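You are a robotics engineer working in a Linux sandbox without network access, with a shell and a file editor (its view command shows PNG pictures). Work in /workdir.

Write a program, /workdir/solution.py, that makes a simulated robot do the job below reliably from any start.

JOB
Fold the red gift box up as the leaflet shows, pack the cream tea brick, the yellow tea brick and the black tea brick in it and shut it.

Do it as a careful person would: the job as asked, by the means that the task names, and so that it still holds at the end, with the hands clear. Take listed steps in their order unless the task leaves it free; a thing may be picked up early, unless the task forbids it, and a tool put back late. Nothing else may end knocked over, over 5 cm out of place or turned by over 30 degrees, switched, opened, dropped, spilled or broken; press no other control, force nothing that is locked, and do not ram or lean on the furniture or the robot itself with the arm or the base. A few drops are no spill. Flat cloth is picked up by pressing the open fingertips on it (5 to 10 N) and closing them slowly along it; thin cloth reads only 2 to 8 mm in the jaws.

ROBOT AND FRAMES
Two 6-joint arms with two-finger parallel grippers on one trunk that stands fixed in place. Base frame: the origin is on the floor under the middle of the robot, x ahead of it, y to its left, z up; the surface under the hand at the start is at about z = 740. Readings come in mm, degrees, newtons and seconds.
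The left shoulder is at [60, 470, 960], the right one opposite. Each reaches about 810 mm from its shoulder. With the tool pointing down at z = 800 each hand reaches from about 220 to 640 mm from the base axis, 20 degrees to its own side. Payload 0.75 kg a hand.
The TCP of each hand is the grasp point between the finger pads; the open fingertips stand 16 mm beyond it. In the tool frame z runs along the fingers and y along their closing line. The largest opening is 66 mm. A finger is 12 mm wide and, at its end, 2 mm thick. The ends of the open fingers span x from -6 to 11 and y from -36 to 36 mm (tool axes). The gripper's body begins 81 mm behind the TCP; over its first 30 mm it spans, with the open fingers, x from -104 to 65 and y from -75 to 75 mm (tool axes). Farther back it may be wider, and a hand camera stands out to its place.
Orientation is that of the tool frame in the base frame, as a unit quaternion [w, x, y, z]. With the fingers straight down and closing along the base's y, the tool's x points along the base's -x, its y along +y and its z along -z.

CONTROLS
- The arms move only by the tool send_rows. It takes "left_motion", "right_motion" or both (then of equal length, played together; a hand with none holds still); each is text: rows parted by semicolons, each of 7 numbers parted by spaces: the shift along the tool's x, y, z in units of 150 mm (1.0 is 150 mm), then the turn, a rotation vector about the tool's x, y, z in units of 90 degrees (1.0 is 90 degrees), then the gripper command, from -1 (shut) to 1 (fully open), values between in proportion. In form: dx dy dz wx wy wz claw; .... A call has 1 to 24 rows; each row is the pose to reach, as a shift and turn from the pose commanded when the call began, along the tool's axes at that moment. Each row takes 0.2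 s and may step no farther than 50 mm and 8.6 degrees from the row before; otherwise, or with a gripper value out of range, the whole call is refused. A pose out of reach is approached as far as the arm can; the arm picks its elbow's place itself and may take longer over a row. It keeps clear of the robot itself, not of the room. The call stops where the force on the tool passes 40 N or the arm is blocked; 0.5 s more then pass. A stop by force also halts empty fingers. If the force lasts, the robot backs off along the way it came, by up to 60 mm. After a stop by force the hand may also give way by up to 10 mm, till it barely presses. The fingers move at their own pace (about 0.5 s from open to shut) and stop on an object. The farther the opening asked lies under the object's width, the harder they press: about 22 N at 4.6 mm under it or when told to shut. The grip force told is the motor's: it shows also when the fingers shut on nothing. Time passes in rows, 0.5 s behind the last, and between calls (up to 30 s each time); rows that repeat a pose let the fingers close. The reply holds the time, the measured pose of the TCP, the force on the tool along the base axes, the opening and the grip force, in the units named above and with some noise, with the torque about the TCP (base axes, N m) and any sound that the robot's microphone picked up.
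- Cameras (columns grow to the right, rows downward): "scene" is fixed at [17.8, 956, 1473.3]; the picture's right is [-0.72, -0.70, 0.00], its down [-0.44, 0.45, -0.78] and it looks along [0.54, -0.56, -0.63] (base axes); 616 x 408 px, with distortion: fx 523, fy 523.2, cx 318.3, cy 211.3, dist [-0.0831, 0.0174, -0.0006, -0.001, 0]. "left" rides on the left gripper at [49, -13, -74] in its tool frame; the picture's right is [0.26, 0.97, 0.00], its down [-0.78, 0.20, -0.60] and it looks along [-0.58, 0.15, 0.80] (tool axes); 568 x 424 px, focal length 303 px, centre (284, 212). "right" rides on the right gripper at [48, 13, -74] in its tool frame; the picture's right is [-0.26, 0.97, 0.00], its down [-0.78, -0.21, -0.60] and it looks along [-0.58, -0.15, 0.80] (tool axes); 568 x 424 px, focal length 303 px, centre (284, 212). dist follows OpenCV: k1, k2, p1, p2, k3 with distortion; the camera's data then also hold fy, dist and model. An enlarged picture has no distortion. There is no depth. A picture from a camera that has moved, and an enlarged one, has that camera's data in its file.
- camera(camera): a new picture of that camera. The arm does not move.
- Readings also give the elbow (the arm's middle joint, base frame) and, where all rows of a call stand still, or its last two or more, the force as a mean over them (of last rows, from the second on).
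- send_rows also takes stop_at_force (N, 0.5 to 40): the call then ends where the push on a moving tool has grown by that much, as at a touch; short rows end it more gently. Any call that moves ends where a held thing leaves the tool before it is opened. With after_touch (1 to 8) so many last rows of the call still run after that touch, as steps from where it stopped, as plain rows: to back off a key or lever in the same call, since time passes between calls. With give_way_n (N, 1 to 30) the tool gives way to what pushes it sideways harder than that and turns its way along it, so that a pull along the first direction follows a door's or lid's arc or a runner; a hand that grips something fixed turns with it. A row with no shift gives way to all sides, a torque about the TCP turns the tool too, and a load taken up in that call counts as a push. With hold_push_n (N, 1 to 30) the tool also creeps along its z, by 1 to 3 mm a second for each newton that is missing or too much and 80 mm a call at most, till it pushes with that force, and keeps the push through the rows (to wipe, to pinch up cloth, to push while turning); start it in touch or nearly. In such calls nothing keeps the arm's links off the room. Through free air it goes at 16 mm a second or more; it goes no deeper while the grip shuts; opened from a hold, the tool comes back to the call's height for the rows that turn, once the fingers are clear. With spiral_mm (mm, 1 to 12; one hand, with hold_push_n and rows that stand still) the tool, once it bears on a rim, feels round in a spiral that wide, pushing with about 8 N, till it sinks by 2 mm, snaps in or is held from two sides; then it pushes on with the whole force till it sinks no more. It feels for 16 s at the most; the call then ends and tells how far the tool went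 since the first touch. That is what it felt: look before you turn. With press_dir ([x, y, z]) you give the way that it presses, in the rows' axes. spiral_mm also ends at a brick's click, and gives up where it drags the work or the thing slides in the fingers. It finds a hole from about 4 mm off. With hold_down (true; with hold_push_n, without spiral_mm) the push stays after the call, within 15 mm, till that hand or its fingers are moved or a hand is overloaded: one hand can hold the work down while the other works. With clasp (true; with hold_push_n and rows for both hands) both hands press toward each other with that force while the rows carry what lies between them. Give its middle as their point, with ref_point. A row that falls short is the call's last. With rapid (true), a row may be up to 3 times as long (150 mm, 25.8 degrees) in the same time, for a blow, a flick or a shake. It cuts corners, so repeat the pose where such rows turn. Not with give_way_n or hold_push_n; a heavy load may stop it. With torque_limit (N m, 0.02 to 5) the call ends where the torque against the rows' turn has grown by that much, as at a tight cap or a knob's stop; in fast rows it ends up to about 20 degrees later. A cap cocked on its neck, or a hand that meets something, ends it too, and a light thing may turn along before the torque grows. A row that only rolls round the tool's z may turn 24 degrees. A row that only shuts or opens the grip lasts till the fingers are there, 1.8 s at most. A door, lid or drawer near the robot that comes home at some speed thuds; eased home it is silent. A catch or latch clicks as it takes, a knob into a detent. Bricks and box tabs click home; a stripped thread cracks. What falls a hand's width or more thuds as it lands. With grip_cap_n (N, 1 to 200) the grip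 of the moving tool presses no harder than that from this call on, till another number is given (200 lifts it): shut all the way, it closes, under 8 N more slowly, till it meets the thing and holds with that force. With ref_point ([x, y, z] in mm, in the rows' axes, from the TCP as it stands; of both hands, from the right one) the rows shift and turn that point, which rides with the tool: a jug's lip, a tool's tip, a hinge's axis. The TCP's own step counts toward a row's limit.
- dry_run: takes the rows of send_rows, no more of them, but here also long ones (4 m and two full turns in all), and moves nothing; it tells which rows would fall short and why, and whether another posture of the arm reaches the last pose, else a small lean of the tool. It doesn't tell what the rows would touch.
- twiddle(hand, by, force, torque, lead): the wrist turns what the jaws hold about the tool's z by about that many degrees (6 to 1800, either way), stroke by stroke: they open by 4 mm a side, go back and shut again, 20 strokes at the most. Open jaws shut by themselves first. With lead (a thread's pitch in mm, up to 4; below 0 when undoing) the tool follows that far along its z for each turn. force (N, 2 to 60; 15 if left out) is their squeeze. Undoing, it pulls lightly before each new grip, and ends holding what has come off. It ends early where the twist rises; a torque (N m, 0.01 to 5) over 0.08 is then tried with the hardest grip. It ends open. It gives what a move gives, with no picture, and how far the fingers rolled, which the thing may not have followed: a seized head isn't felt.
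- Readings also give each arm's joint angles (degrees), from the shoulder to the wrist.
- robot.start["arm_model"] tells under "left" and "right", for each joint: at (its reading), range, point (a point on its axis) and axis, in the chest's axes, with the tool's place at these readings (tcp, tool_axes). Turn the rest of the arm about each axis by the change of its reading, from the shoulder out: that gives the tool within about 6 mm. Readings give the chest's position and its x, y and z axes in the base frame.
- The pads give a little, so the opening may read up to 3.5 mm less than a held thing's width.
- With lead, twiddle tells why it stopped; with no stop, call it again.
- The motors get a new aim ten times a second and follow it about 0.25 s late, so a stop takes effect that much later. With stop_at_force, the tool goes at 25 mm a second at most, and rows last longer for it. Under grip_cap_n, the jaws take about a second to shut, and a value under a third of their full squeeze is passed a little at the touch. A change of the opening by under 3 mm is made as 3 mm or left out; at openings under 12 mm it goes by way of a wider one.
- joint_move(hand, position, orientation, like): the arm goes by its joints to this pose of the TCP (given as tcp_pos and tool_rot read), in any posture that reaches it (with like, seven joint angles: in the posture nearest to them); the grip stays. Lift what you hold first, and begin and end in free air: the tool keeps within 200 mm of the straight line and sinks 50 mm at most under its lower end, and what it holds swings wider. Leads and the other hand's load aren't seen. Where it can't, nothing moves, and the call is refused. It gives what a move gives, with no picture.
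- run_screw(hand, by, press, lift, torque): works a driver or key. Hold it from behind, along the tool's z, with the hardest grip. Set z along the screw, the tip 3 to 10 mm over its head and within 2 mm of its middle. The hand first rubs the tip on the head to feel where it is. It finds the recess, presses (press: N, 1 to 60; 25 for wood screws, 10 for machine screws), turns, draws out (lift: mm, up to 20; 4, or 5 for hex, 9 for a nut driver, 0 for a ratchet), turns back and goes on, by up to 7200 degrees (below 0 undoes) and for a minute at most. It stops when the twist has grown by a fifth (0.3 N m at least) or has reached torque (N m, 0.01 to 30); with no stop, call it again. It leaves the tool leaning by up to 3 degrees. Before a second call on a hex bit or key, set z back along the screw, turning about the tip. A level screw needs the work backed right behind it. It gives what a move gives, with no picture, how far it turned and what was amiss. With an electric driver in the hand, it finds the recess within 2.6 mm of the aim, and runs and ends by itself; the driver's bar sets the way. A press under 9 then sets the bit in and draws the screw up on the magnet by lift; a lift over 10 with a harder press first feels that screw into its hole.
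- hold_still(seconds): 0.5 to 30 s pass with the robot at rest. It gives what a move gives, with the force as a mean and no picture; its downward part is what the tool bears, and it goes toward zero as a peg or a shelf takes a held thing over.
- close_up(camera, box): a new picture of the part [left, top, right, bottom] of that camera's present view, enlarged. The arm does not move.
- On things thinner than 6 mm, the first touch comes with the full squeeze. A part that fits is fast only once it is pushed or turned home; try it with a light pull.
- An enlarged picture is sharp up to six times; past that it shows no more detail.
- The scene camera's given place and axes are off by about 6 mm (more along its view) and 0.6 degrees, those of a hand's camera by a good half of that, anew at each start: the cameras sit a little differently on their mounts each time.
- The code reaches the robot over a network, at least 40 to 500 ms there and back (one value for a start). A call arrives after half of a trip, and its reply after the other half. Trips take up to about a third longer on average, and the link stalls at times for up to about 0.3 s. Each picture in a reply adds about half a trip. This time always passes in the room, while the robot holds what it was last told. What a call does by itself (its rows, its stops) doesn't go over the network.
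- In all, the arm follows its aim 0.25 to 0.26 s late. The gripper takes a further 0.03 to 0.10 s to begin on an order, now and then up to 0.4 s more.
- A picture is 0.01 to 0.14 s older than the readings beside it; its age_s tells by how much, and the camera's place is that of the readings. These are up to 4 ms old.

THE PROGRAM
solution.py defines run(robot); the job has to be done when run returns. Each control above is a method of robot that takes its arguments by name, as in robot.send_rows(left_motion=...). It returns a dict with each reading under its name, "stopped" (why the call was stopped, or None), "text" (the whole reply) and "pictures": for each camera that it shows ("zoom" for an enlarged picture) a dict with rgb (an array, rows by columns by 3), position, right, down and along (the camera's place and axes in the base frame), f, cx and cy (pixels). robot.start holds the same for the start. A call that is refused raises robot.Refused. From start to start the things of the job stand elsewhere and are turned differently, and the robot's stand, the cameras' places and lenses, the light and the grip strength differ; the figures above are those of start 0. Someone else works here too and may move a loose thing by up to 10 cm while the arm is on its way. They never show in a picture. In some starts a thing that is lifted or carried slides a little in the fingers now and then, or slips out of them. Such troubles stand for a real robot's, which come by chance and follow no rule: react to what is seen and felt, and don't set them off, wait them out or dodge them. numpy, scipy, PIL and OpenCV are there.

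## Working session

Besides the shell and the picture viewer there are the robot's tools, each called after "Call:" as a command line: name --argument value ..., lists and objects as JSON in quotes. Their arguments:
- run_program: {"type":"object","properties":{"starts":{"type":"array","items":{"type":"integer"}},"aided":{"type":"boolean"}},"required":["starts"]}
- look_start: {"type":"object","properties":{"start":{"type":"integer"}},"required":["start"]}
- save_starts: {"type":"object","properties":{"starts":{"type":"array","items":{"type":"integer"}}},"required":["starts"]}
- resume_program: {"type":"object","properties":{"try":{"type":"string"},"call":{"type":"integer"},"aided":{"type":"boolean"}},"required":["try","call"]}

Start 0 reads:
clock: 0.0
left_tcp_pos: [359.4, 214.7, 1049.7]
left_tool_rot: [-0.004, 0.0, 1.0, 0.004]
left_wrist_force: [0.4, 0.6, 0.8]
left_ft_torque: [0.05, 0.06, 0.0]
left_gripper_width: 66.0
left_finger_force: 0.0
left_joint angles: [40.5, 6.9, 0.0, 83.3, -0.1, 90.4, 40.4]
left_elbow: [133.0, 408.0, 1250.9]
right_tcp_pos: [389.8, -150.7, 970.7]
right_tool_rot: [-0.003, -0.001, 1.0, -0.004]
right_wrist_force: [0.6, -0.6, 0.6]
right_ft_torque: [-0.03, 0.02, 0.01]
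right_gripper_width: 66.0
right_finger_force: 0.1
right_joint angles: [44.1, 21.5, 0.0, 77.5, 0.0, 81.7, 44.0]
right_elbow: [179.0, -354.9, 1216.9]
chest position: [0.1, -0.2, 960.1]
chest axes: [[1.0, 0.0, 0.0], [0.0, 1.0, 0.0], [0.0, 0.0, 1.0]]
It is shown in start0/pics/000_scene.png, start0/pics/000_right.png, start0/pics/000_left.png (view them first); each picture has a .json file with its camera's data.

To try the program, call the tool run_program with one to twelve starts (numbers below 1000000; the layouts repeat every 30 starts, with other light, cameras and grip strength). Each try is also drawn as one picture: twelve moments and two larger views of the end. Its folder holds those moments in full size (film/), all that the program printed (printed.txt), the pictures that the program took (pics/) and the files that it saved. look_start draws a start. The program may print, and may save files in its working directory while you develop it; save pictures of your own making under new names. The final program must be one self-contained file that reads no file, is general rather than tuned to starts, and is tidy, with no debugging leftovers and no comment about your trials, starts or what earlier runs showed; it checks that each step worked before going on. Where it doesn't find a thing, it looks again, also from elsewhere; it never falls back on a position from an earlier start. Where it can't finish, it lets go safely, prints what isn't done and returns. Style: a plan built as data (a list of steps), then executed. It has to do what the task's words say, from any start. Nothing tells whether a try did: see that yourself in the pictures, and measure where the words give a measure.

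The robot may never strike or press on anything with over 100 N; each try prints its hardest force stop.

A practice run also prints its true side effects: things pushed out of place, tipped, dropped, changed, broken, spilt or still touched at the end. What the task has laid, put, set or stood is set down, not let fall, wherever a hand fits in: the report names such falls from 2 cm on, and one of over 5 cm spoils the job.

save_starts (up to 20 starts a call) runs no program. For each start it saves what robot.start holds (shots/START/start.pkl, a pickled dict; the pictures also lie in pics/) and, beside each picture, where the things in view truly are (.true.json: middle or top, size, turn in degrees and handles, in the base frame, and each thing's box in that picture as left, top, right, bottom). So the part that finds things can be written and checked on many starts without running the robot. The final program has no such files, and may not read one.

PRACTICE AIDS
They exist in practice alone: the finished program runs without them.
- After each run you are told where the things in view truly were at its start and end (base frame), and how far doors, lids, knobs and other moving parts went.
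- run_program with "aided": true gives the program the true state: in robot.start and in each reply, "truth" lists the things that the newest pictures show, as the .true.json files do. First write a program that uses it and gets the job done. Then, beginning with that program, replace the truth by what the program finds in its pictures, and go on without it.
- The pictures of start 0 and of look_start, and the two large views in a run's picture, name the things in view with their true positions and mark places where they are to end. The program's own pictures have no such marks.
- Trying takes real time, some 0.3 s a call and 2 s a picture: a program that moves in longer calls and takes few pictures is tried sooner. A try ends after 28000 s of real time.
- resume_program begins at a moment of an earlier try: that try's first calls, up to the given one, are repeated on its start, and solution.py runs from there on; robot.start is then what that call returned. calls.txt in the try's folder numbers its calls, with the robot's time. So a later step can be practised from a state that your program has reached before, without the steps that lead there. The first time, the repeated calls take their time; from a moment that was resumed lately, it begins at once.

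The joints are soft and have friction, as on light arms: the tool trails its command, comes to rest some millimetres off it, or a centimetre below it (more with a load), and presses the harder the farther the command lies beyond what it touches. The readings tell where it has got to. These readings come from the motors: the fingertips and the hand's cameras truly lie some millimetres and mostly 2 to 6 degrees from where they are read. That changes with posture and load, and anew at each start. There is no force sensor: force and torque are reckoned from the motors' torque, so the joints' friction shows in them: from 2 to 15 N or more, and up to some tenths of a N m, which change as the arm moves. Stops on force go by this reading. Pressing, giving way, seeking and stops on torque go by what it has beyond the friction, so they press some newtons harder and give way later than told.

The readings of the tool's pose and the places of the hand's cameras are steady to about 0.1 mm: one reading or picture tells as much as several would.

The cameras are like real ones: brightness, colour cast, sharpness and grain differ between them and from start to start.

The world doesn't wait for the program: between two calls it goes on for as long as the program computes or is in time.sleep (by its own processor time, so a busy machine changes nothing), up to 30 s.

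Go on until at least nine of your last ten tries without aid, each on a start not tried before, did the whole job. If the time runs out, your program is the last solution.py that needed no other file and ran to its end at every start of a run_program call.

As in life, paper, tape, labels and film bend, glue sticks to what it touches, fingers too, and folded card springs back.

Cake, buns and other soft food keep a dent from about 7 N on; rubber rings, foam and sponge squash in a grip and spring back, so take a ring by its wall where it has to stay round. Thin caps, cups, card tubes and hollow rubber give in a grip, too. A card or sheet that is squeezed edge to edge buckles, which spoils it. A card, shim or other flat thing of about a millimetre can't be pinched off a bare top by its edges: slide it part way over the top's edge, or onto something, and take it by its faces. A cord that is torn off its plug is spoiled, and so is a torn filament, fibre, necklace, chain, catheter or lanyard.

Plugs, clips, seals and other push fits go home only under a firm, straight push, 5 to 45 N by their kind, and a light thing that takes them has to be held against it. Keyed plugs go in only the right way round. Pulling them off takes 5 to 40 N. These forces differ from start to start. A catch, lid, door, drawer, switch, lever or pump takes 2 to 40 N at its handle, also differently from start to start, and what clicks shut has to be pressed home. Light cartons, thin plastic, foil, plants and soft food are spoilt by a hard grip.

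```bash
cd /workdir; ls -laR . | head -50; cat start0/pics/*.json; nproc; free -g; python3 -V
```

```text
.:
total 16
drwxr-xr-x  4 agent agent 4096 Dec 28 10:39 .
drwxr-xr-x 22 root  root  4096 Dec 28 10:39 ..
drwxr-xr-x  2 agent agent 4096 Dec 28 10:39 pics
drwxr-xr-x  3 agent agent 4096 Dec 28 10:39 start0

./pics:
total 8
drwxr-xr-x 2 agent agent 4096 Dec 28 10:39 .
drwxr-xr-x 4 agent agent 4096 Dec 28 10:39 ..

./start0:
total 12
drwxr-xr-x 3 agent agent 4096 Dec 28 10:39 .
drwxr-xr-x 4 agent agent 4096 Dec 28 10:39 ..
drwxr-xr-x 2 agent agent 4096 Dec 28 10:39 pics

./start0/pics:
total 944
drwxr-xr-x 2 agent agent   4096 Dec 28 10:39 .
drwxr-xr-x 3 agent agent   4096 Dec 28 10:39 ..
-rw-r--r-- 1 agent agent    194 Jan  1  1970 000_left.json
-rw-r--r-- 1 agent agent 312437 Jan  1  1970 000_left.png
-rw-r--r-- 1 agent agent    198 Jan  1  1970 000_right.json
-rw-r--r-- 1 agent agent 265625 Jan  1  1970 000_right.png
-rw-r--r-- 1 agent agent    273 Jan  1  1970 000_scene.json
-rw-r--r-- 1 agent agent 361647 Jan  1  1970 000_scene.png
{"position": [312.1, 201.7, 1124.7], "right": [-0.2566, 0.9665, 0.0098], "down": [0.78, 0.2011, 0.5926], "along": [0.5707, 0.1597, -0.8054], "f": 303.4, "cx": 284.0, "cy": 212.0, "age_s": 0.037}{"position": [341.6, -136.5, 1046.0], "right": [0.2537, 0.9672, -0.0105], "down": [0.7811, -0.1985, 0.592], "along": [0.5705, -0.1583, -0.8059], "f": 303.4, "cx": 284.0, "cy": 212.0, "age_s": 0.026}{"position": [17.8, 956.0, 1473.3], "right": [-0.7183, -0.6957, 0.0], "down": [-0.4396, 0.4539, -0.7751], "along": [0.5392, -0.5568, -0.6319], "f": 523.0, "cx": 318.3, "cy": 211.3, "fy": 523.2, "dist": [-0.0831, 0.0174, -0.0006, -0.001, 0], "model": "radial", "age_s": 0.1}2
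               total        used        free      shared  buff/cache   available
Mem:               3           0           3           0           0           3
Swap:              0           0           0
Python 3.13.15
```

View /workdir/start0/pics/000_scene.png

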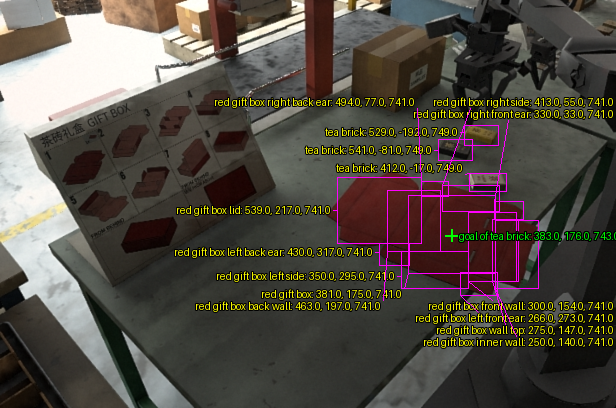

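View /workdir/start0/pics/000_right.png

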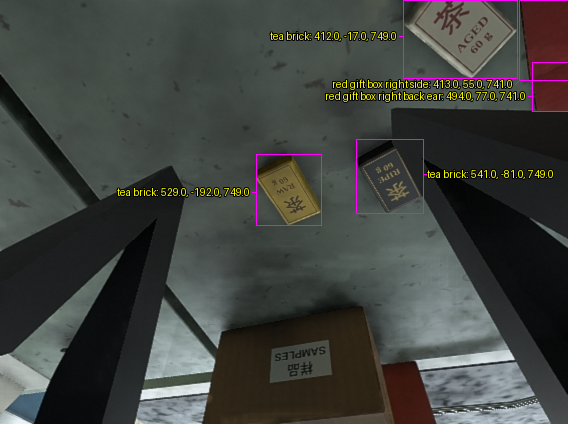

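View /workdir/start0/pics/000_left.png

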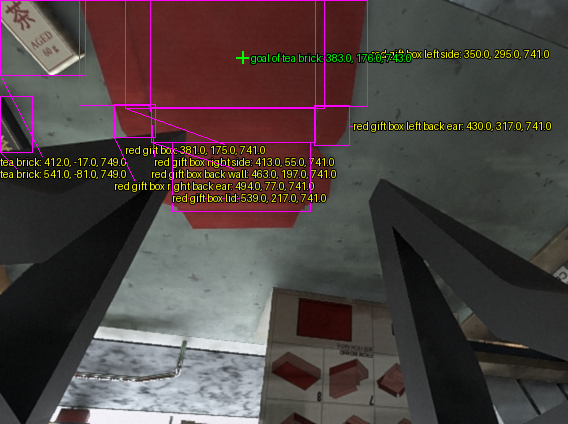

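Call:
save_starts --starts '[0,1,2,3,4,5,6,7,8,9,10,11,12,13,14,15,16,17,18,19]'

```text
shots/0: start.pkl, pics/000_scene.true.json, pics/000_right.true.json, pics/000_left.true.json
shots/1: start.pkl, pics/000_scene.true.json, pics/000_right.true.json, pics/000_left.true.json
shots/2: start.pkl, pics/000_scene.true.json, pics/000_right.true.json, pics/000_left.true.json
shots/3: start.pkl, pics/000_scene.true.json, pics/000_right.true.json, pics/000_left.true.json
shots/4: start.pkl, pics/000_scene.true.json, pics/000_right.true.json, pics/000_left.true.json
shots/5: start.pkl, pics/000_scene.true.json, pics/000_right.true.json, pics/000_left.true.json
shots/6: start.pkl, pics/000_scene.true.json, pics/000_right.true.json, pics/000_left.true.json
shots/7: start.pkl, pics/000_scene.true.json, pics/000_right.true.json, pics/000_left.true.json
shots/8: start.pkl, pics/000_scene.true.json, pics/000_right.true.json, pics/000_left.true.json
shots/9: start.pkl, pics/000_scene.true.json, pics/000_right.true.json, pics/000_left.true.json
shots/10: start.pkl, pics/000_scene.true.json, pics/000_right.true.json, pics/000_left.true.json
shots/11: start.pkl, pics/000_scene.true.json, pics/000_right.true.json, pics/000_left.true.json
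shots/12: start.pkl, pics/000_scene.true.json, pics/000_right.true.json, pics/000_left.true.json
shots/13: start.pkl, pics/000_scene.true.json, pics/000_right.true.json, pics/000_left.true.json
shots/14: start.pkl, pics/000_scene.true.json, pics/000_right.true.json, pics/000_left.true.json
shots/15: start.pkl, pics/000_scene.true.json, pics/000_right.true.json, pics/000_left.true.json
shots/16: start.pkl, pics/000_scene.true.json, pics/000_right.true.json, pics/000_left.true.json
shots/17: start.pkl, pics/000_scene.true.json, pics/000_right.true.json, pics/000_left.true.json
shots/18: start.pkl, pics/000_scene.true.json, pics/000_right.true.json, pics/000_left.true.json
shots/19: start.pkl, pics/000_scene.true.json, pics/000_right.true.json, pics/000_left.true.json
```

```bash
cd /workdir; cat > solution.py <<'EOF'
import numpy as np
from PIL import Image
def run(robot):
    print({k:(v if k not in('pictures',) else None) for k,v in robot.start.items()})
    print([m for m in dir(robot) if not m.startswith('_')])
    for i,b in enumerate([[20,60,290,280],[40,90,150,190],[130,80,240,180],[60,170,170,270],[160,140,280,230],[320,150,560,310]]):
        r=robot.close_up(camera='scene',box=b)
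        print(r['text'])
EOF
```

```text
(no output)
```

Call:
run_program --starts '[0]' --aided true

```text
start 0: the program ran to its end; ended at 4 s after 6 calls; force stops 0; side effects: none; picture: runs/002_start0/film.png
truly, at the start (base frame, mm): red gift box middle [381.0, 175.0, 741.0], turned -75.0 degrees; tea brick middle [412.0, -17.0, 749.0], turned 132.0 degrees; red gift box inside top [383.0, 176.0, 743.0], turned -75.0 degrees; tea brick middle [529.0, -192.0, 749.0], turned -78.0 degrees; tea brick middle [541.0, -81.0, 749.0], turned -72.0 degrees; red gift box right front ear middle [330.0, 33.0, 741.0], turned to -0.0 degrees (shut 90.0, open 0.0); red gift box right side middle [413.0, 55.0, 741.0], turned to 0.0 degrees (shut 90.0, open 0.0); red gift box left side middle [350.0, 295.0, 741.0], turned to 0.0 degrees (shut 90.0, open 0.0); red gift box front wall middle [300.0, 154.0, 741.0], turned to -0.0 degrees (shut 90.0, open 0.0); red gift box back wall middle [463.0, 197.0, 741.0], turned to -0.0 degrees (shut 90.0, open 0.0); red gift box left front ear middle [266.0, 273.0, 741.0], turned to -0.0 degrees (shut 90.0, open 0.0); red gift box wall top middle [275.0, 147.0, 741.0], turned to -0.0 degrees (shut 90.0, open 0.0); red gift box left back ear middle [430.0, 317.0, 741.0], turned to 0.0 degrees (shut 90.0, open 0.0); red gift box inner wall middle [250.0, 140.0, 741.0], turned to -0.0 degrees (shut 90.0, open 0.0); red gift box right back ear middle [494.0, 77.0, 741.0], turned to 0.0 degrees (shut 90.0, open 0.0); red gift box lid middle [539.0, 217.0, 741.0], turned to -0.0 degrees (shut 90.0, open 0.0)
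truly, at the end (base frame, mm): red gift box middle [381.0, 175.0, 741.0], turned -75.0 degrees; tea brick middle [412.0, -17.0, 749.0], turned 132.0 degrees; red gift box inside top [383.0, 176.0, 743.0], turned -75.0 degrees; tea brick middle [529.0, -192.0, 749.0], turned -78.0 degrees; tea brick middle [541.0, -81.0, 749.0], turned -72.0 degrees; red gift box right front ear middle [330.0, 33.0, 741.0], turned to -0.0 degrees (shut 90.0, open 0.0); red gift box right side middle [413.0, 55.0, 741.0], turned to 0.0 degrees (shut 90.0, open 0.0); red gift box left side middle [350.0, 295.0, 741.0], turned to 0.0 degrees (shut 90.0, open 0.0); red gift box front wall middle [300.0, 154.0, 741.0], turned to -0.0 degrees (shut 90.0, open 0.0); red gift box back wall middle [463.0, 197.0, 741.0], turned to -0.0 degrees (shut 90.0, open 0.0); red gift box left front ear middle [266.0, 273.0, 741.0], turned to -0.0 degrees (shut 90.0, open 0.0); red gift box wall top middle [275.0, 147.0, 741.0], turned to -0.0 degrees (shut 90.0, open 0.0); red gift box left back ear middle [430.0, 317.0, 741.0], turned to 0.0 degrees (shut 90.0, open 0.0); red gift box inner wall middle [250.0, 140.0, 741.0], turned to -0.0 degrees (shut 90.0, open 0.0); red gift box right back ear middle [494.0, 77.0, 741.0], turned to 0.0 degrees (shut 90.0, open 0.0); red gift box lid middle [539.0, 217.0, 741.0], turned to -0.0 degrees (shut 90.0, open 0.0)
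truly, parts that move: red gift box right front ear turns from 90 (shut) to 0 (open) degrees: -0 at the start, -0 to -0 on the way, -0 at the end; red gift box right side turns from 90 (shut) to 0 (open) degrees: 0 at the start, 0 to 0 on the way, 0 at the end; red gift box left side turns from 90 (shut) to 0 (open) degrees: 0 at the start, 0 to 0 on the way, 0 at the end; red gift box front wall turns from 90 (shut) to 0 (open) degrees: -0 at the start, -0 to -0 on the way, -0 at the end; red gift box back wall turns from 90 (shut) to 0 (open) degrees: -0 at the start, -0 to -0 on the way, -0 at the end; red gift box left front ear turns from 90 (shut) to 0 (open) degrees: -0 at the start, -0 to -0 on the way, -0 at the end; red gift box wall top turns from 90 (shut) to 0 (open) degrees: -0 at the start, -0 to -0 on the way, -0 at the end; red gift box left back ear turns from 90 (shut) to 0 (open) degrees: 0 at the start, 0 to 0 on the way, 0 at the end
741.0]], 'moves': 'turns', 'axis': [0.26, -0.97, 0.0], 'pivot': [406.0, 311.0, 741.0], 'now': 0.0, 'shut_open': [90.0, 0.0]}, {'name': 'red gift box inner wall', 'centre': [250.0, 140.0, 741.0], 'handles': [[237.0, 137.0, 741.0]], 'moves': 'turns', 'axis': [-0.26, 0.97, 0.0], 'pivot': [272.0, 146.0, 741.0], 'now': -0.0, 'shut_open': [90.0, 0.0]}, {'name': 'red gift box right back ear', 'centre': [494.0, 77.0, 741.0], 'handles': [[511.0, 86.0, 741.0]], 'moves': 'turns', 'axis': [0.26, -0.97, 0.0], 'pivot': [470.0, 70.0, 741.0], 'now': 0.0, 'shut_open': [90.0, 0.0]}, {'name': 'red gift box lid', 'centre': [539.0, 217.0, 741.0], 'moves': 'turns', 'axis': [0.26, -0.97, 0.0], 'pivot': [484.0, 203.0, 741.0], 'now': -0.0, 'shut_open': [90.0, 0.0]}], 'pictures': None, 'arm_model': {'left': {'at': [40.47, 6.94, 0.0, 83.27, -0.06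, 90.41, 40.38], 'range': [[-175.0, 175.0], [-104.0, 70.0], [0.0, 0.0], [2.0, 178.0], [-175.0, 175.0], [-105.0, 126.0], [-175.0, 175.0]], 'point': [[60.0, 470.0, -48.0], [60.0, 470.0, 0.0], [60.0, 470.0, 0.0], [132.5, 408.1, 290.6], [284.7, 278.3, 289.9], [360.7, 213.4, 289.5], [360.0, 214.2, 184.8]], 'axis': [[0.0, 0.0, -1.0], [0.6491, 0.7607, 0.0], [0.0, 0.0, 0.0], [0.6491, 0.7607, 0.0], [-0.7607, 0.6491, 0.0036], [0.6491, 0.7607, 0.0011], [0.0076, -0.0078, 0.9999]], 'slides': [False, False, False, False, False, False, False], 'tcp': [359.3, 214.9, 89.8], 'tool_axes': [[-1.0, 0.0009, 0.0068], [0.0009, 1.0, 0.0078], [-0.0068, 0.0078, -0.9999]]}, 'right': {'at': [44.1, 21.47, 0.0, 77.53, -0.04, 81.72, 44.0], 'range': [[-175.0, 175.0], [-104.0, 70.0], [0.0, 0.0], [2.0, 178.0], [-175.0, 175.0], [-105.0, 126.0], [-175.0, 175.0]], 'point': [[60.0, -470.0, -48.1], [60.0, -470.0, 0.0], [60.0, -470.0, 0.0], [178.6, -355.0, 257.4], [320.5, -217.6, 226.1], [391.4, -148.8, 210.5], [390.5, -149.8, 105.7]], 'axis': [[0.0, 0.0, 1.0], [-0.6959, 0.7181, 0.0], [0.0, 0.0, 0.0], [-0.6959, 0.7181, 0.0], [0.7093, 0.6873, -0.1564], [-0.696, 0.7181, -0.0007], [-0.0085, -0.0092, -0.9999]], 'slides': [False, False, False, False, False, False, False], 'tcp': [389.8, -150.7, 10.7], 'tool_axes': [[-1.0, -0.001, 0.0077], [-0.0011, 1.0, -0.0092], [-0.0077, -0.0092, -0.9999]]}}}
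['Refused', 'start']
1.81 times; it has an f, cx and cy of its own
3.99 times; it has an f, cx and cy of its own
4.03 times; it has an f, cx and cy of its own
4.03 times; it has an f, cx and cy of its own
4.53 times; it has an f, cx and cy of its own
2.51 times; it has an f, cx and cy of its own
```

```bash
cd /workdir; ls -R runs/002_start0 | head -60; cat runs/002_start0/calls.txt; python3 -c "
import pickle,json
s=pickle.load(open('shots/0/start.pkl','rb'))
print(s.keys())
for k,v in s.items():
    if k not in('pictures','arm_model'): print(k,v)
for t in json.load(open('shots/0/pics/000_scene.true.json')): print(t)
"
```

```text
runs/002_start0:
calls.txt
film
film.png
pics
printed.txt
solution.py

runs/002_start0/film:
00_0s.png
01_0s.png
02_0s.png
03_0s.png
04_0s.png
05_0s.png
06_4s.png
07_4s.png
08_4s.png
09_4s.png
10_4s.png
11_4s.png

runs/002_start0/pics:
000_left.json
000_left.png
000_right.json
000_right.png
000_scene.json
000_scene.png
001_zoom.json
001_zoom.png
002_zoom.json
002_zoom.png
003_zoom.json
003_zoom.png
004_zoom.json
004_zoom.png
005_zoom.json
005_zoom.png
006_zoom.json
006_zoom.png
1 0.3 s close_up
2 1.0 s close_up
3 1.7 s close_up
4 2.4 s close_up
5 3.1 s close_up
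6 3.8 s close_up
dict_keys(['stopped', 'text', 'clock', 'left_tcp_pos', 'left_tool_rot', 'left_wrist_force', 'left_ft_torque', 'left_gripper_width', 'left_finger_force', 'left_joint angles', 'left_elbow', 'right_tcp_pos', 'right_tool_rot', 'right_wrist_force', 'right_ft_torque', 'right_gripper_width', 'right_finger_force', 'right_joint angles', 'right_elbow', 'chest position', 'chest axes', 'pictures', 'arm_model'])
stopped None
text clock: 0.0
left_tcp_pos: [359.4, 214.7, 1049.7]
left_tool_rot: [-0.004, 0.0, 1.0, 0.004]
left_wrist_force: [0.4, 0.6, 0.8]
left_ft_torque: [0.05, 0.06, 0.0]
left_gripper_width: 66.0
left_finger_force: 0.0
left_joint angles: [40.5, 6.9, 0.0, 83.3, -0.1, 90.4, 40.4]
left_elbow: [133.0, 408.0, 1250.9]
right_tcp_pos: [389.8, -150.7, 970.7]
right_tool_rot: [-0.003, -0.001, 1.0, -0.004]
right_wrist_force: [0.6, -0.6, 0.6]
right_ft_torque: [-0.03, 0.02, 0.01]
right_gripper_width: 66.0
right_finger_force: 0.1
right_joint angles: [44.1, 21.5, 0.0, 77.5, 0.0, 81.7, 44.0]
right_elbow: [179.0, -354.9, 1216.9]
chest position: [0.1, -0.2, 960.1]
chest axes: [[1.0, 0.0, 0.0], [0.0, 1.0, 0.0], [0.0, 0.0, 1.0]]
clock 0.0
left_tcp_pos [359.4, 214.7, 1049.7]
left_tool_rot [-0.004, 0.0, 1.0, 0.004]
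left_wrist_force [0.4, 0.6, 0.8]
left_ft_torque [0.05, 0.06, 0.0]
left_gripper_width 66.0
left_finger_force 0.0
left_joint angles [40.5, 6.9, 0.0, 83.3, -0.1, 90.4, 40.4]
left_elbow [133.0, 408.0, 1250.9]
right_tcp_pos [389.8, -150.7, 970.7]
right_tool_rot [-0.003, -0.001, 1.0, -0.004]
right_wrist_force [0.6, -0.6, 0.6]
right_ft_torque [-0.03, 0.02, 0.01]
right_gripper_width 66.0
right_finger_force 0.1
right_joint angles [44.1, 21.5, 0.0, 77.5, 0.0, 81.7, 44.0]
right_elbow [179.0, -354.9, 1216.9]
chest position [0.1, -0.2, 960.1]
chest axes [[1.0, 0.0, 0.0], [0.0, 1.0, 0.0], [0.0, 0.0, 1.0]]
time_s
things
```

```bash
cd /workdir; python3 -c "
import json
for t in json.load(open('shots/0/pics/000_scene.true.json'))['things']: print(t)
"
```

```text
{'name': 'red gift box', 'centre': [381.0, 175.0, 741.0], 'size': [203.0, 123.0, 3.0], 'yaw': -75.0, 'tilt': 0, 'foot_top_z': [740.0, 743.0], 'box': [408, 195, 495, 273]}
{'name': 'tea brick', 'centre': [412.0, -17.0, 749.0], 'size': [44.0, 76.0, 18.0], 'yaw': 132.0, 'tilt': 0, 'foot_top_z': [740.0, 758.0], 'box': [469, 173, 506, 191]}
{'name': 'red gift box inside', 'top': [383.0, 176.0, 743.0], 'size': [176.0, 86.0], 'yaw': -75.0}
{'name': 'tea brick', 'centre': [529.0, -192.0, 749.0], 'size': [44.0, 76.0, 18.0], 'yaw': -78.0, 'tilt': 0, 'foot_top_z': [740.0, 758.0], 'box': [464, 125, 498, 145]}
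{'name': 'tea brick', 'centre': [541.0, -81.0, 749.0], 'size': [44.0, 76.0, 18.0], 'yaw': -72.0, 'tilt': 0, 'foot_top_z': [740.0, 758.0], 'box': [438, 139, 472, 160]}
{'name': 'red gift box right front ear', 'centre': [330.0, 33.0, 741.0], 'handles': [[307.0, 32.0, 741.0]], 'moves': 'turns', 'axis': [-0.26, 0.97, 0.0], 'pivot': [357.0, 40.0, 741.0], 'now': -0.0, 'shut_open': [90.0, 0.0], 'box': [494, 201, 523, 219]}
{'name': 'red gift box right side', 'centre': [413.0, 55.0, 741.0], 'moves': 'turns', 'axis': [-0.97, -0.26, 0.0], 'pivot': [408.0, 77.0, 741.0], 'now': 0.0, 'shut_open': [90.0, 0.0], 'box': [442, 185, 499, 211]}
{'name': 'red gift box left side', 'centre': [350.0, 295.0, 741.0], 'moves': 'turns', 'axis': [0.97, 0.26, 0.0], 'pivot': [355.0, 273.0, 741.0], 'now': 0.0, 'shut_open': [90.0, 0.0], 'box': [401, 251, 468, 288]}
{'name': 'red gift box front wall', 'centre': [300.0, 154.0, 741.0], 'moves': 'turns', 'axis': [-0.26, 0.97, 0.0], 'pivot': [322.0, 159.0, 741.0], 'now': -0.0, 'shut_open': [90.0, 0.0], 'box': [468, 212, 516, 281]}
{'name': 'red gift box back wall', 'centre': [463.0, 197.0, 741.0], 'moves': 'turns', 'axis': [0.26, -0.97, 0.0], 'pivot': [441.0, 191.0, 741.0], 'now': -0.0, 'shut_open': [90.0, 0.0], 'box': [387, 190, 440, 251]}
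{'name': 'red gift box left front ear', 'centre': [266.0, 273.0, 741.0], 'handles': [[247.0, 258.0, 741.0]], 'moves': 'turns', 'axis': [-0.26, 0.97, 0.0], 'pivot': [293.0, 281.0, 741.0], 'now': -0.0, 'shut_open': [90.0, 0.0], 'box': [460, 272, 497, 295]}
{'name': 'red gift box wall top', 'centre': [275.0, 147.0, 741.0], 'moves': 'turns', 'axis': [-0.26, 0.97, 0.0], 'pivot': [278.0, 148.0, 741.0], 'now': -0.0, 'shut_open': [90.0, 0.0], 'box': [492, 219, 518, 281]}
{'name': 'red gift box left back ear', 'centre': [430.0, 317.0, 741.0], 'handles': [[451.0, 313.0, 741.0]], 'moves': 'turns', 'axis': [0.26, -0.97, 0.0], 'pivot': [406.0, 311.0, 741.0], 'now': 0.0, 'shut_open': [90.0, 0.0], 'box': [379, 243, 409, 265]}
{'name': 'red gift box inner wall', 'centre': [250.0, 140.0, 741.0], 'handles': [[237.0, 137.0, 741.0]], 'moves': 'turns', 'axis': [-0.26, 0.97, 0.0], 'pivot': [272.0, 146.0, 741.0], 'now': -0.0, 'shut_open': [90.0, 0.0], 'box': [495, 220, 538, 288]}
{'name': 'red gift box right back ear', 'centre': [494.0, 77.0, 741.0], 'handles': [[511.0, 86.0, 741.0]], 'moves': 'turns', 'axis': [0.26, -0.97, 0.0], 'pivot': [470.0, 70.0, 741.0], 'now': 0.0, 'shut_open': [90.0, 0.0], 'box': [421, 181, 448, 196]}
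{'name': 'red gift box lid', 'centre': [539.0, 217.0, 741.0], 'moves': 'turns', 'axis': [0.26, -0.97, 0.0], 'pivot': [484.0, 203.0, 741.0], 'now': -0.0, 'shut_open': [90.0, 0.0], 'box': [337, 177, 421, 243]}
```

View /workdir/runs/002_start0/pics/001_zoom.png

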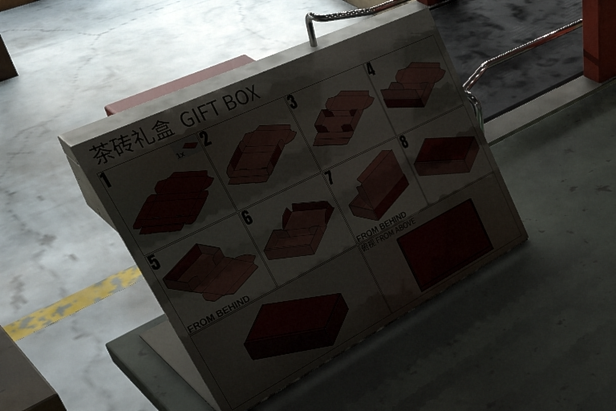

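View /workdir/runs/002_start0/pics/006_zoom.png

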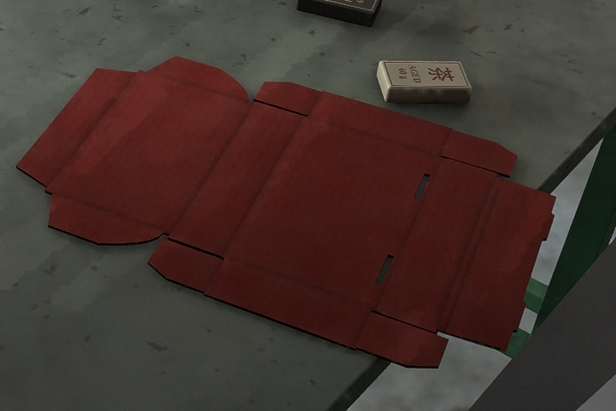

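View /workdir/runs/002_start0/film.png

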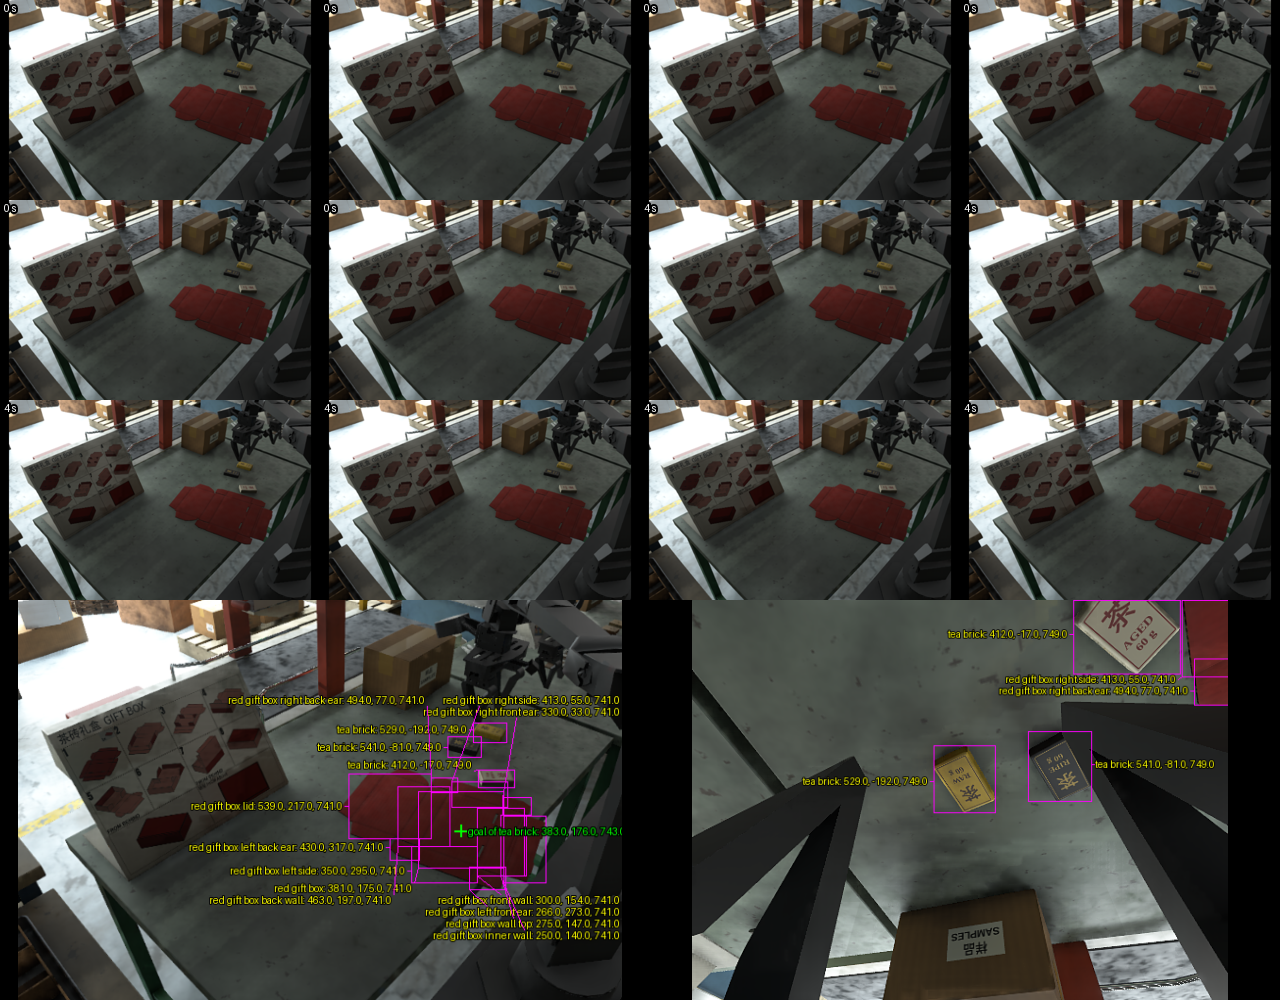

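```bash
cd /workdir; mkdir -p tmp; python3 -c "
import json,pickle
from PIL import Image
import numpy as np
ims=[]
for s in range(20):
    st=pickle.load(open(f'shots/{s}/start.pkl','rb'))
    ims.append(st['pictures']['scene']['rgb'])
    T=json.load(open(f'shots/{s}/pics/000_scene.true.json'))['things']
    print(s, st['left_tcp_pos'],st['right_tcp_pos'],np.round(st['pictures']['scene']['position']))
    for t in T:
        if 'size' in t: print('   ',t['name'],t.get('centre',t.get('top')),t['size'],t['yaw'])
for k in range(2):
  W=np.vstack([np.hstack(ims[k*9+r*3:k*9+r*3+3]) for r in range(3)])
  Image.fromarray(W).save(f'tmp/m{k}.png')
"
```

```text
0 [359.4, 214.7, 1049.7] [389.8, -150.7, 970.7] [  18.  956. 1473.]
    red gift box [381.0, 175.0, 741.0] [203.0, 123.0, 3.0] -75.0
    tea brick [412.0, -17.0, 749.0] [44.0, 76.0, 18.0] 132.0
    red gift box inside [383.0, 176.0, 743.0] [176.0, 86.0] -75.0
    tea brick [529.0, -192.0, 749.0] [44.0, 76.0, 18.0] -78.0
    tea brick [541.0, -81.0, 749.0] [44.0, 76.0, 18.0] -72.0
1 [353.0, 224.7, 1041.1] [345.3, -75.3, 1007.7] [ 255. 1027. 1394.]
    red gift box [387.0, 236.0, 741.0] [203.0, 123.0, 3.0] -19.0
    tea brick [407.0, -145.0, 749.0] [44.0, 76.0, 18.0] -125.0
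    red gift box inside [388.0, 238.0, 743.0] [176.0, 86.0] -19.0
    tea brick [345.0, -17.0, 749.0] [44.0, 76.0, 18.0] 58.0
    tea brick [541.0, -52.0, 749.0] [44.0, 76.0, 18.0] -76.0
2 [382.2, 365.4, 1009.1] [347.2, -66.1, 976.3] [ 110.  955. 1490.]
    red gift box [371.0, 260.0, 741.0] [203.0, 123.0, 3.0] 7.0
    tea brick [279.0, 16.0, 749.0] [44.0, 76.0, 18.0] 105.0
    red gift box inside [371.0, 262.0, 743.0] [176.0, 86.0] 7.0
    tea brick [266.0, -122.0, 749.0] [44.0, 76.0, 18.0] -158.0
    tea brick [423.0, -18.0, 749.0] [44.0, 76.0, 18.0] 65.0
3 [360.4, 282.3, 973.7] [343.1, -84.7, 982.4] [  44.  954. 1504.]
    red gift box [504.0, 251.0, 741.0] [203.0, 123.0, 3.0] 17.0
    tea brick [593.0, -39.0, 749.0] [44.0, 76.0, 18.0] -112.0
    red gift box inside [504.0, 252.0, 743.0] [176.0, 86.0] 17.0
    tea brick [454.0, -132.0, 749.0] [44.0, 76.0, 18.0] -7.0
    tea brick [353.0, -5.0, 749.0] [44.0, 76.0, 18.0] -152.0
4 [329.5, 130.6, 1057.8] [322.9, -146.0, 1031.7] [ 128.  926. 1373.]
    red gift box [361.0, 93.0, 741.0] [203.0, 123.0, 3.0] 20.0
    tea brick [420.0, -109.0, 749.0] [44.0, 76.0, 18.0] 86.0
    red gift box inside [360.0, 95.0, 743.0] [176.0, 86.0] 20.0
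    tea brick [320.0, -192.0, 749.0] [44.0, 76.0, 18.0] 137.0
    tea brick [551.0, -73.0, 749.0] [44.0, 76.0, 18.0] 56.0
5 [264.1, 120.6, 1068.2] [283.5, -62.9, 1048.9] [ 127.  862. 1609.]
    red gift box [376.0, 238.0, 741.0] [203.0, 123.0, 3.0] -142.0
    tea brick [429.0, -98.0, 749.0] [44.0, 76.0, 18.0] 118.0
    red gift box inside [377.0, 237.0, 743.0] [176.0, 86.0] -142.0
    tea brick [350.0, -234.0, 749.0] [44.0, 76.0, 18.0] -53.0
    tea brick [566.0, -131.0, 749.0] [44.0, 76.0, 18.0] -164.0
6 [326.3, 138.3, 1000.5] [375.5, -183.6, 967.0] [ -16. 1549. 1944.]
    red gift box [385.0, 167.0, 741.0] [203.0, 123.0, 3.0] -95.0
    tea brick [596.0, -43.0, 749.0] [44.0, 76.0, 18.0] -177.0
    red gift box inside [387.0, 167.0, 743.0] [176.0, 86.0] -95.0
    tea brick [402.0, -241.0, 749.0] [44.0, 76.0, 18.0] -75.0
    tea brick [617.0, -207.0, 749.0] [44.0, 76.0, 18.0] -83.0
7 [390.2, 149.0, 980.0] [393.1, -142.4, 973.6] [-199. -541. 1468.]
    red gift box [448.0, 174.0, 741.0] [203.0, 123.0, 3.0] 41.0
    tea brick [308.0, -1.0, 749.0] [44.0, 76.0, 18.0] 122.0
    red gift box inside [447.0, 175.0, 743.0] [176.0, 86.0] 41.0
    tea brick [486.0, -309.0, 749.0] [44.0, 76.0, 18.0] 35.0
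    tea brick [477.0, -77.0, 749.0] [44.0, 76.0, 18.0] -100.0
8 [485.4, 346.2, 976.1] [284.6, -57.4, 1062.6] [-300.  803. 1908.]
    red gift box [295.0, 180.0, 741.0] [203.0, 123.0, 3.0] -66.0
    tea brick [309.0, -5.0, 749.0] [44.0, 76.0, 18.0] -71.0
    red gift box inside [296.0, 180.0, 743.0] [176.0, 86.0] -66.0
    tea brick [379.0, -166.0, 749.0] [44.0, 76.0, 18.0] 155.0
    tea brick [477.0, 2.0, 749.0] [44.0, 76.0, 18.0] -142.0
    leaflet [727.0, 520.0, 873.0] [420.0, 193.0, 265.0] -83.0
9 [267.2, 112.6, 1064.7] [382.0, -169.0, 979.4] [ 228.  773. 1682.]
    red gift box [430.0, 183.0, 741.0] [203.0, 123.0, 3.0] 19.0
    tea brick [387.0, -118.0, 749.0] [44.0, 76.0, 18.0] 88.0
    red gift box inside [429.0, 184.0, 743.0] [176.0, 86.0] 19.0
    tea brick [345.0, -304.0, 749.0] [44.0, 76.0, 18.0] 76.0
    tea brick [482.0, -110.0, 749.0] [44.0, 76.0, 18.0] 178.0
    samples carton [755.0, -310.0, 815.0] [250.0, 160.0, 150.0] -87.0
10 [433.2, 349.1, 1065.7] [338.6, -101.4, 991.3] [ -28. 1026. 2026.]
    red gift box [475.0, 286.0, 741.0] [203.0, 123.0, 3.0] -21.0
    tea brick [319.0, -174.0, 749.0] [44.0, 76.0, 18.0] 16.0
    red gift box inside [475.0, 287.0, 743.0] [176.0, 86.0] -21.0
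    tea brick [393.0, -5.0, 749.0] [44.0, 76.0, 18.0] -107.0
    tea brick [562.0, 37.0, 749.0] [44.0, 76.0, 18.0] 72.0
11 [434.6, 302.8, 998.6] [347.6, -64.7, 993.9] [ 240.  776. 1640.]
    red gift box [417.0, 331.0, 741.0] [203.0, 123.0, 3.0] 42.0
    tea brick [552.0, -136.0, 749.0] [44.0, 76.0, 18.0] -27.0
    red gift box inside [416.0, 333.0, 743.0] [176.0, 86.0] 42.0
    tea brick [336.0, -166.0, 749.0] [44.0, 76.0, 18.0] -5.0
    tea brick [421.0, 11.0, 749.0] [44.0, 76.0, 18.0] -129.0
12 [318.2, 155.7, 1037.4] [270.7, -104.1, 1059.4] [ 159.  859. 1572.]
    red gift box [406.0, 112.0, 741.0] [203.0, 123.0, 3.0] 31.0
    tea brick [551.0, -61.0, 749.0] [44.0, 76.0, 18.0] 58.0
    red gift box inside [405.0, 113.0, 743.0] [176.0, 86.0] 31.0
    tea brick [279.0, -153.0, 749.0] [44.0, 76.0, 18.0] 10.0
    tea brick [368.0, -188.0, 749.0] [44.0, 76.0, 18.0] 105.0
13 [338.7, 246.1, 1028.1] [329.4, -129.4, 1013.1] [ 168. 1130. 1168.]
    red gift box [295.0, 214.0, 741.0] [203.0, 123.0, 3.0] 11.0
    tea brick [382.0, -250.0, 749.0] [44.0, 76.0, 18.0] -97.0
    red gift box inside [295.0, 216.0, 743.0] [176.0, 86.0] 11.0
    tea brick [337.0, -158.0, 749.0] [44.0, 76.0, 18.0] -96.0
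    tea brick [402.0, 14.0, 749.0] [44.0, 76.0, 18.0] 14.0
14 [328.7, 131.2, 993.0] [270.7, -103.3, 1065.8] [ 311.  817. 1723.]
    red gift box [372.0, 212.0, 741.0] [203.0, 123.0, 3.0] -50.0
    tea brick [383.0, -64.0, 749.0] [44.0, 76.0, 18.0] 30.0
    red gift box inside [373.0, 213.0, 743.0] [176.0, 86.0] -50.0
    tea brick [396.0, -184.0, 749.0] [44.0, 76.0, 18.0] -58.0
    tea brick [596.0, -49.0, 749.0] [44.0, 76.0, 18.0] 42.0
15 [348.5, 231.9, 1059.6] [344.3, -82.3, 971.4] [ 128. 1074. 1460.]
    red gift box [490.0, 231.0, 741.0] [203.0, 123.0, 3.0] 3.0
    tea brick [452.0, -171.0, 749.0] [44.0, 76.0, 18.0] 63.0
    red gift box inside [490.0, 233.0, 743.0] [176.0, 86.0] 3.0
    tea brick [274.0, 18.0, 749.0] [44.0, 76.0, 18.0] -127.0
    tea brick [379.0, -55.0, 749.0] [44.0, 76.0, 18.0] 67.0
16 [332.4, 122.1, 986.7] [266.1, -115.1, 1071.7] [  24.  820. 1595.]
    red gift box [312.0, 222.0, 741.0] [203.0, 123.0, 3.0] -167.0
    tea brick [357.0, -197.0, 749.0] [44.0, 76.0, 18.0] -175.0
    red gift box inside [312.0, 221.0, 743.0] [176.0, 86.0] -167.0
    tea brick [226.0, -208.0, 749.0] [44.0, 76.0, 18.0] -130.0
    tea brick [450.0, -139.0, 749.0] [44.0, 76.0, 18.0] -119.0
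17 [362.7, 286.5, 1044.3] [288.7, -25.0, 1018.0] [-181. -233. 2006.]
    red gift box [406.0, 301.0, 741.0] [203.0, 123.0, 3.0] -121.0
    tea brick [254.0, -66.0, 749.0] [44.0, 76.0, 18.0] -157.0
    red gift box inside [407.0, 300.0, 743.0] [176.0, 86.0] -121.0
    tea brick [465.0, -62.0, 749.0] [44.0, 76.0, 18.0] 56.0
    tea brick [318.0, 75.0, 749.0] [44.0, 76.0, 18.0] 172.0
18 [396.6, 306.1, 1067.6] [351.1, -36.6, 988.9] [ 159. 1087. 1422.]
    red gift box [377.0, 296.0, 741.0] [203.0, 123.0, 3.0] 20.0
    tea brick [469.0, -107.0, 749.0] [44.0, 76.0, 18.0] 18.0
    red gift box inside [377.0, 298.0, 743.0] [176.0, 86.0] 20.0
    tea brick [377.0, -173.0, 749.0] [44.0, 76.0, 18.0] -177.0
    tea brick [291.0, -1.0, 749.0] [44.0, 76.0, 18.0] -151.0
19 [448.7, 330.0, 1017.0] [282.2, -67.8, 1050.1] [ -20. 1268. 1665.]
    red gift box [427.0, 210.0, 741.0] [203.0, 123.0, 3.0] 11.0
    tea brick [281.0, 23.0, 749.0] [44.0, 76.0, 18.0] 180.0
    red gift box inside [427.0, 212.0, 743.0] [176.0, 86.0] 11.0
    tea brick [527.0, -58.0, 749.0] [44.0, 76.0, 18.0] 179.0
    tea brick [269.0, -119.0, 749.0] [44.0, 76.0, 18.0] 175.0
```

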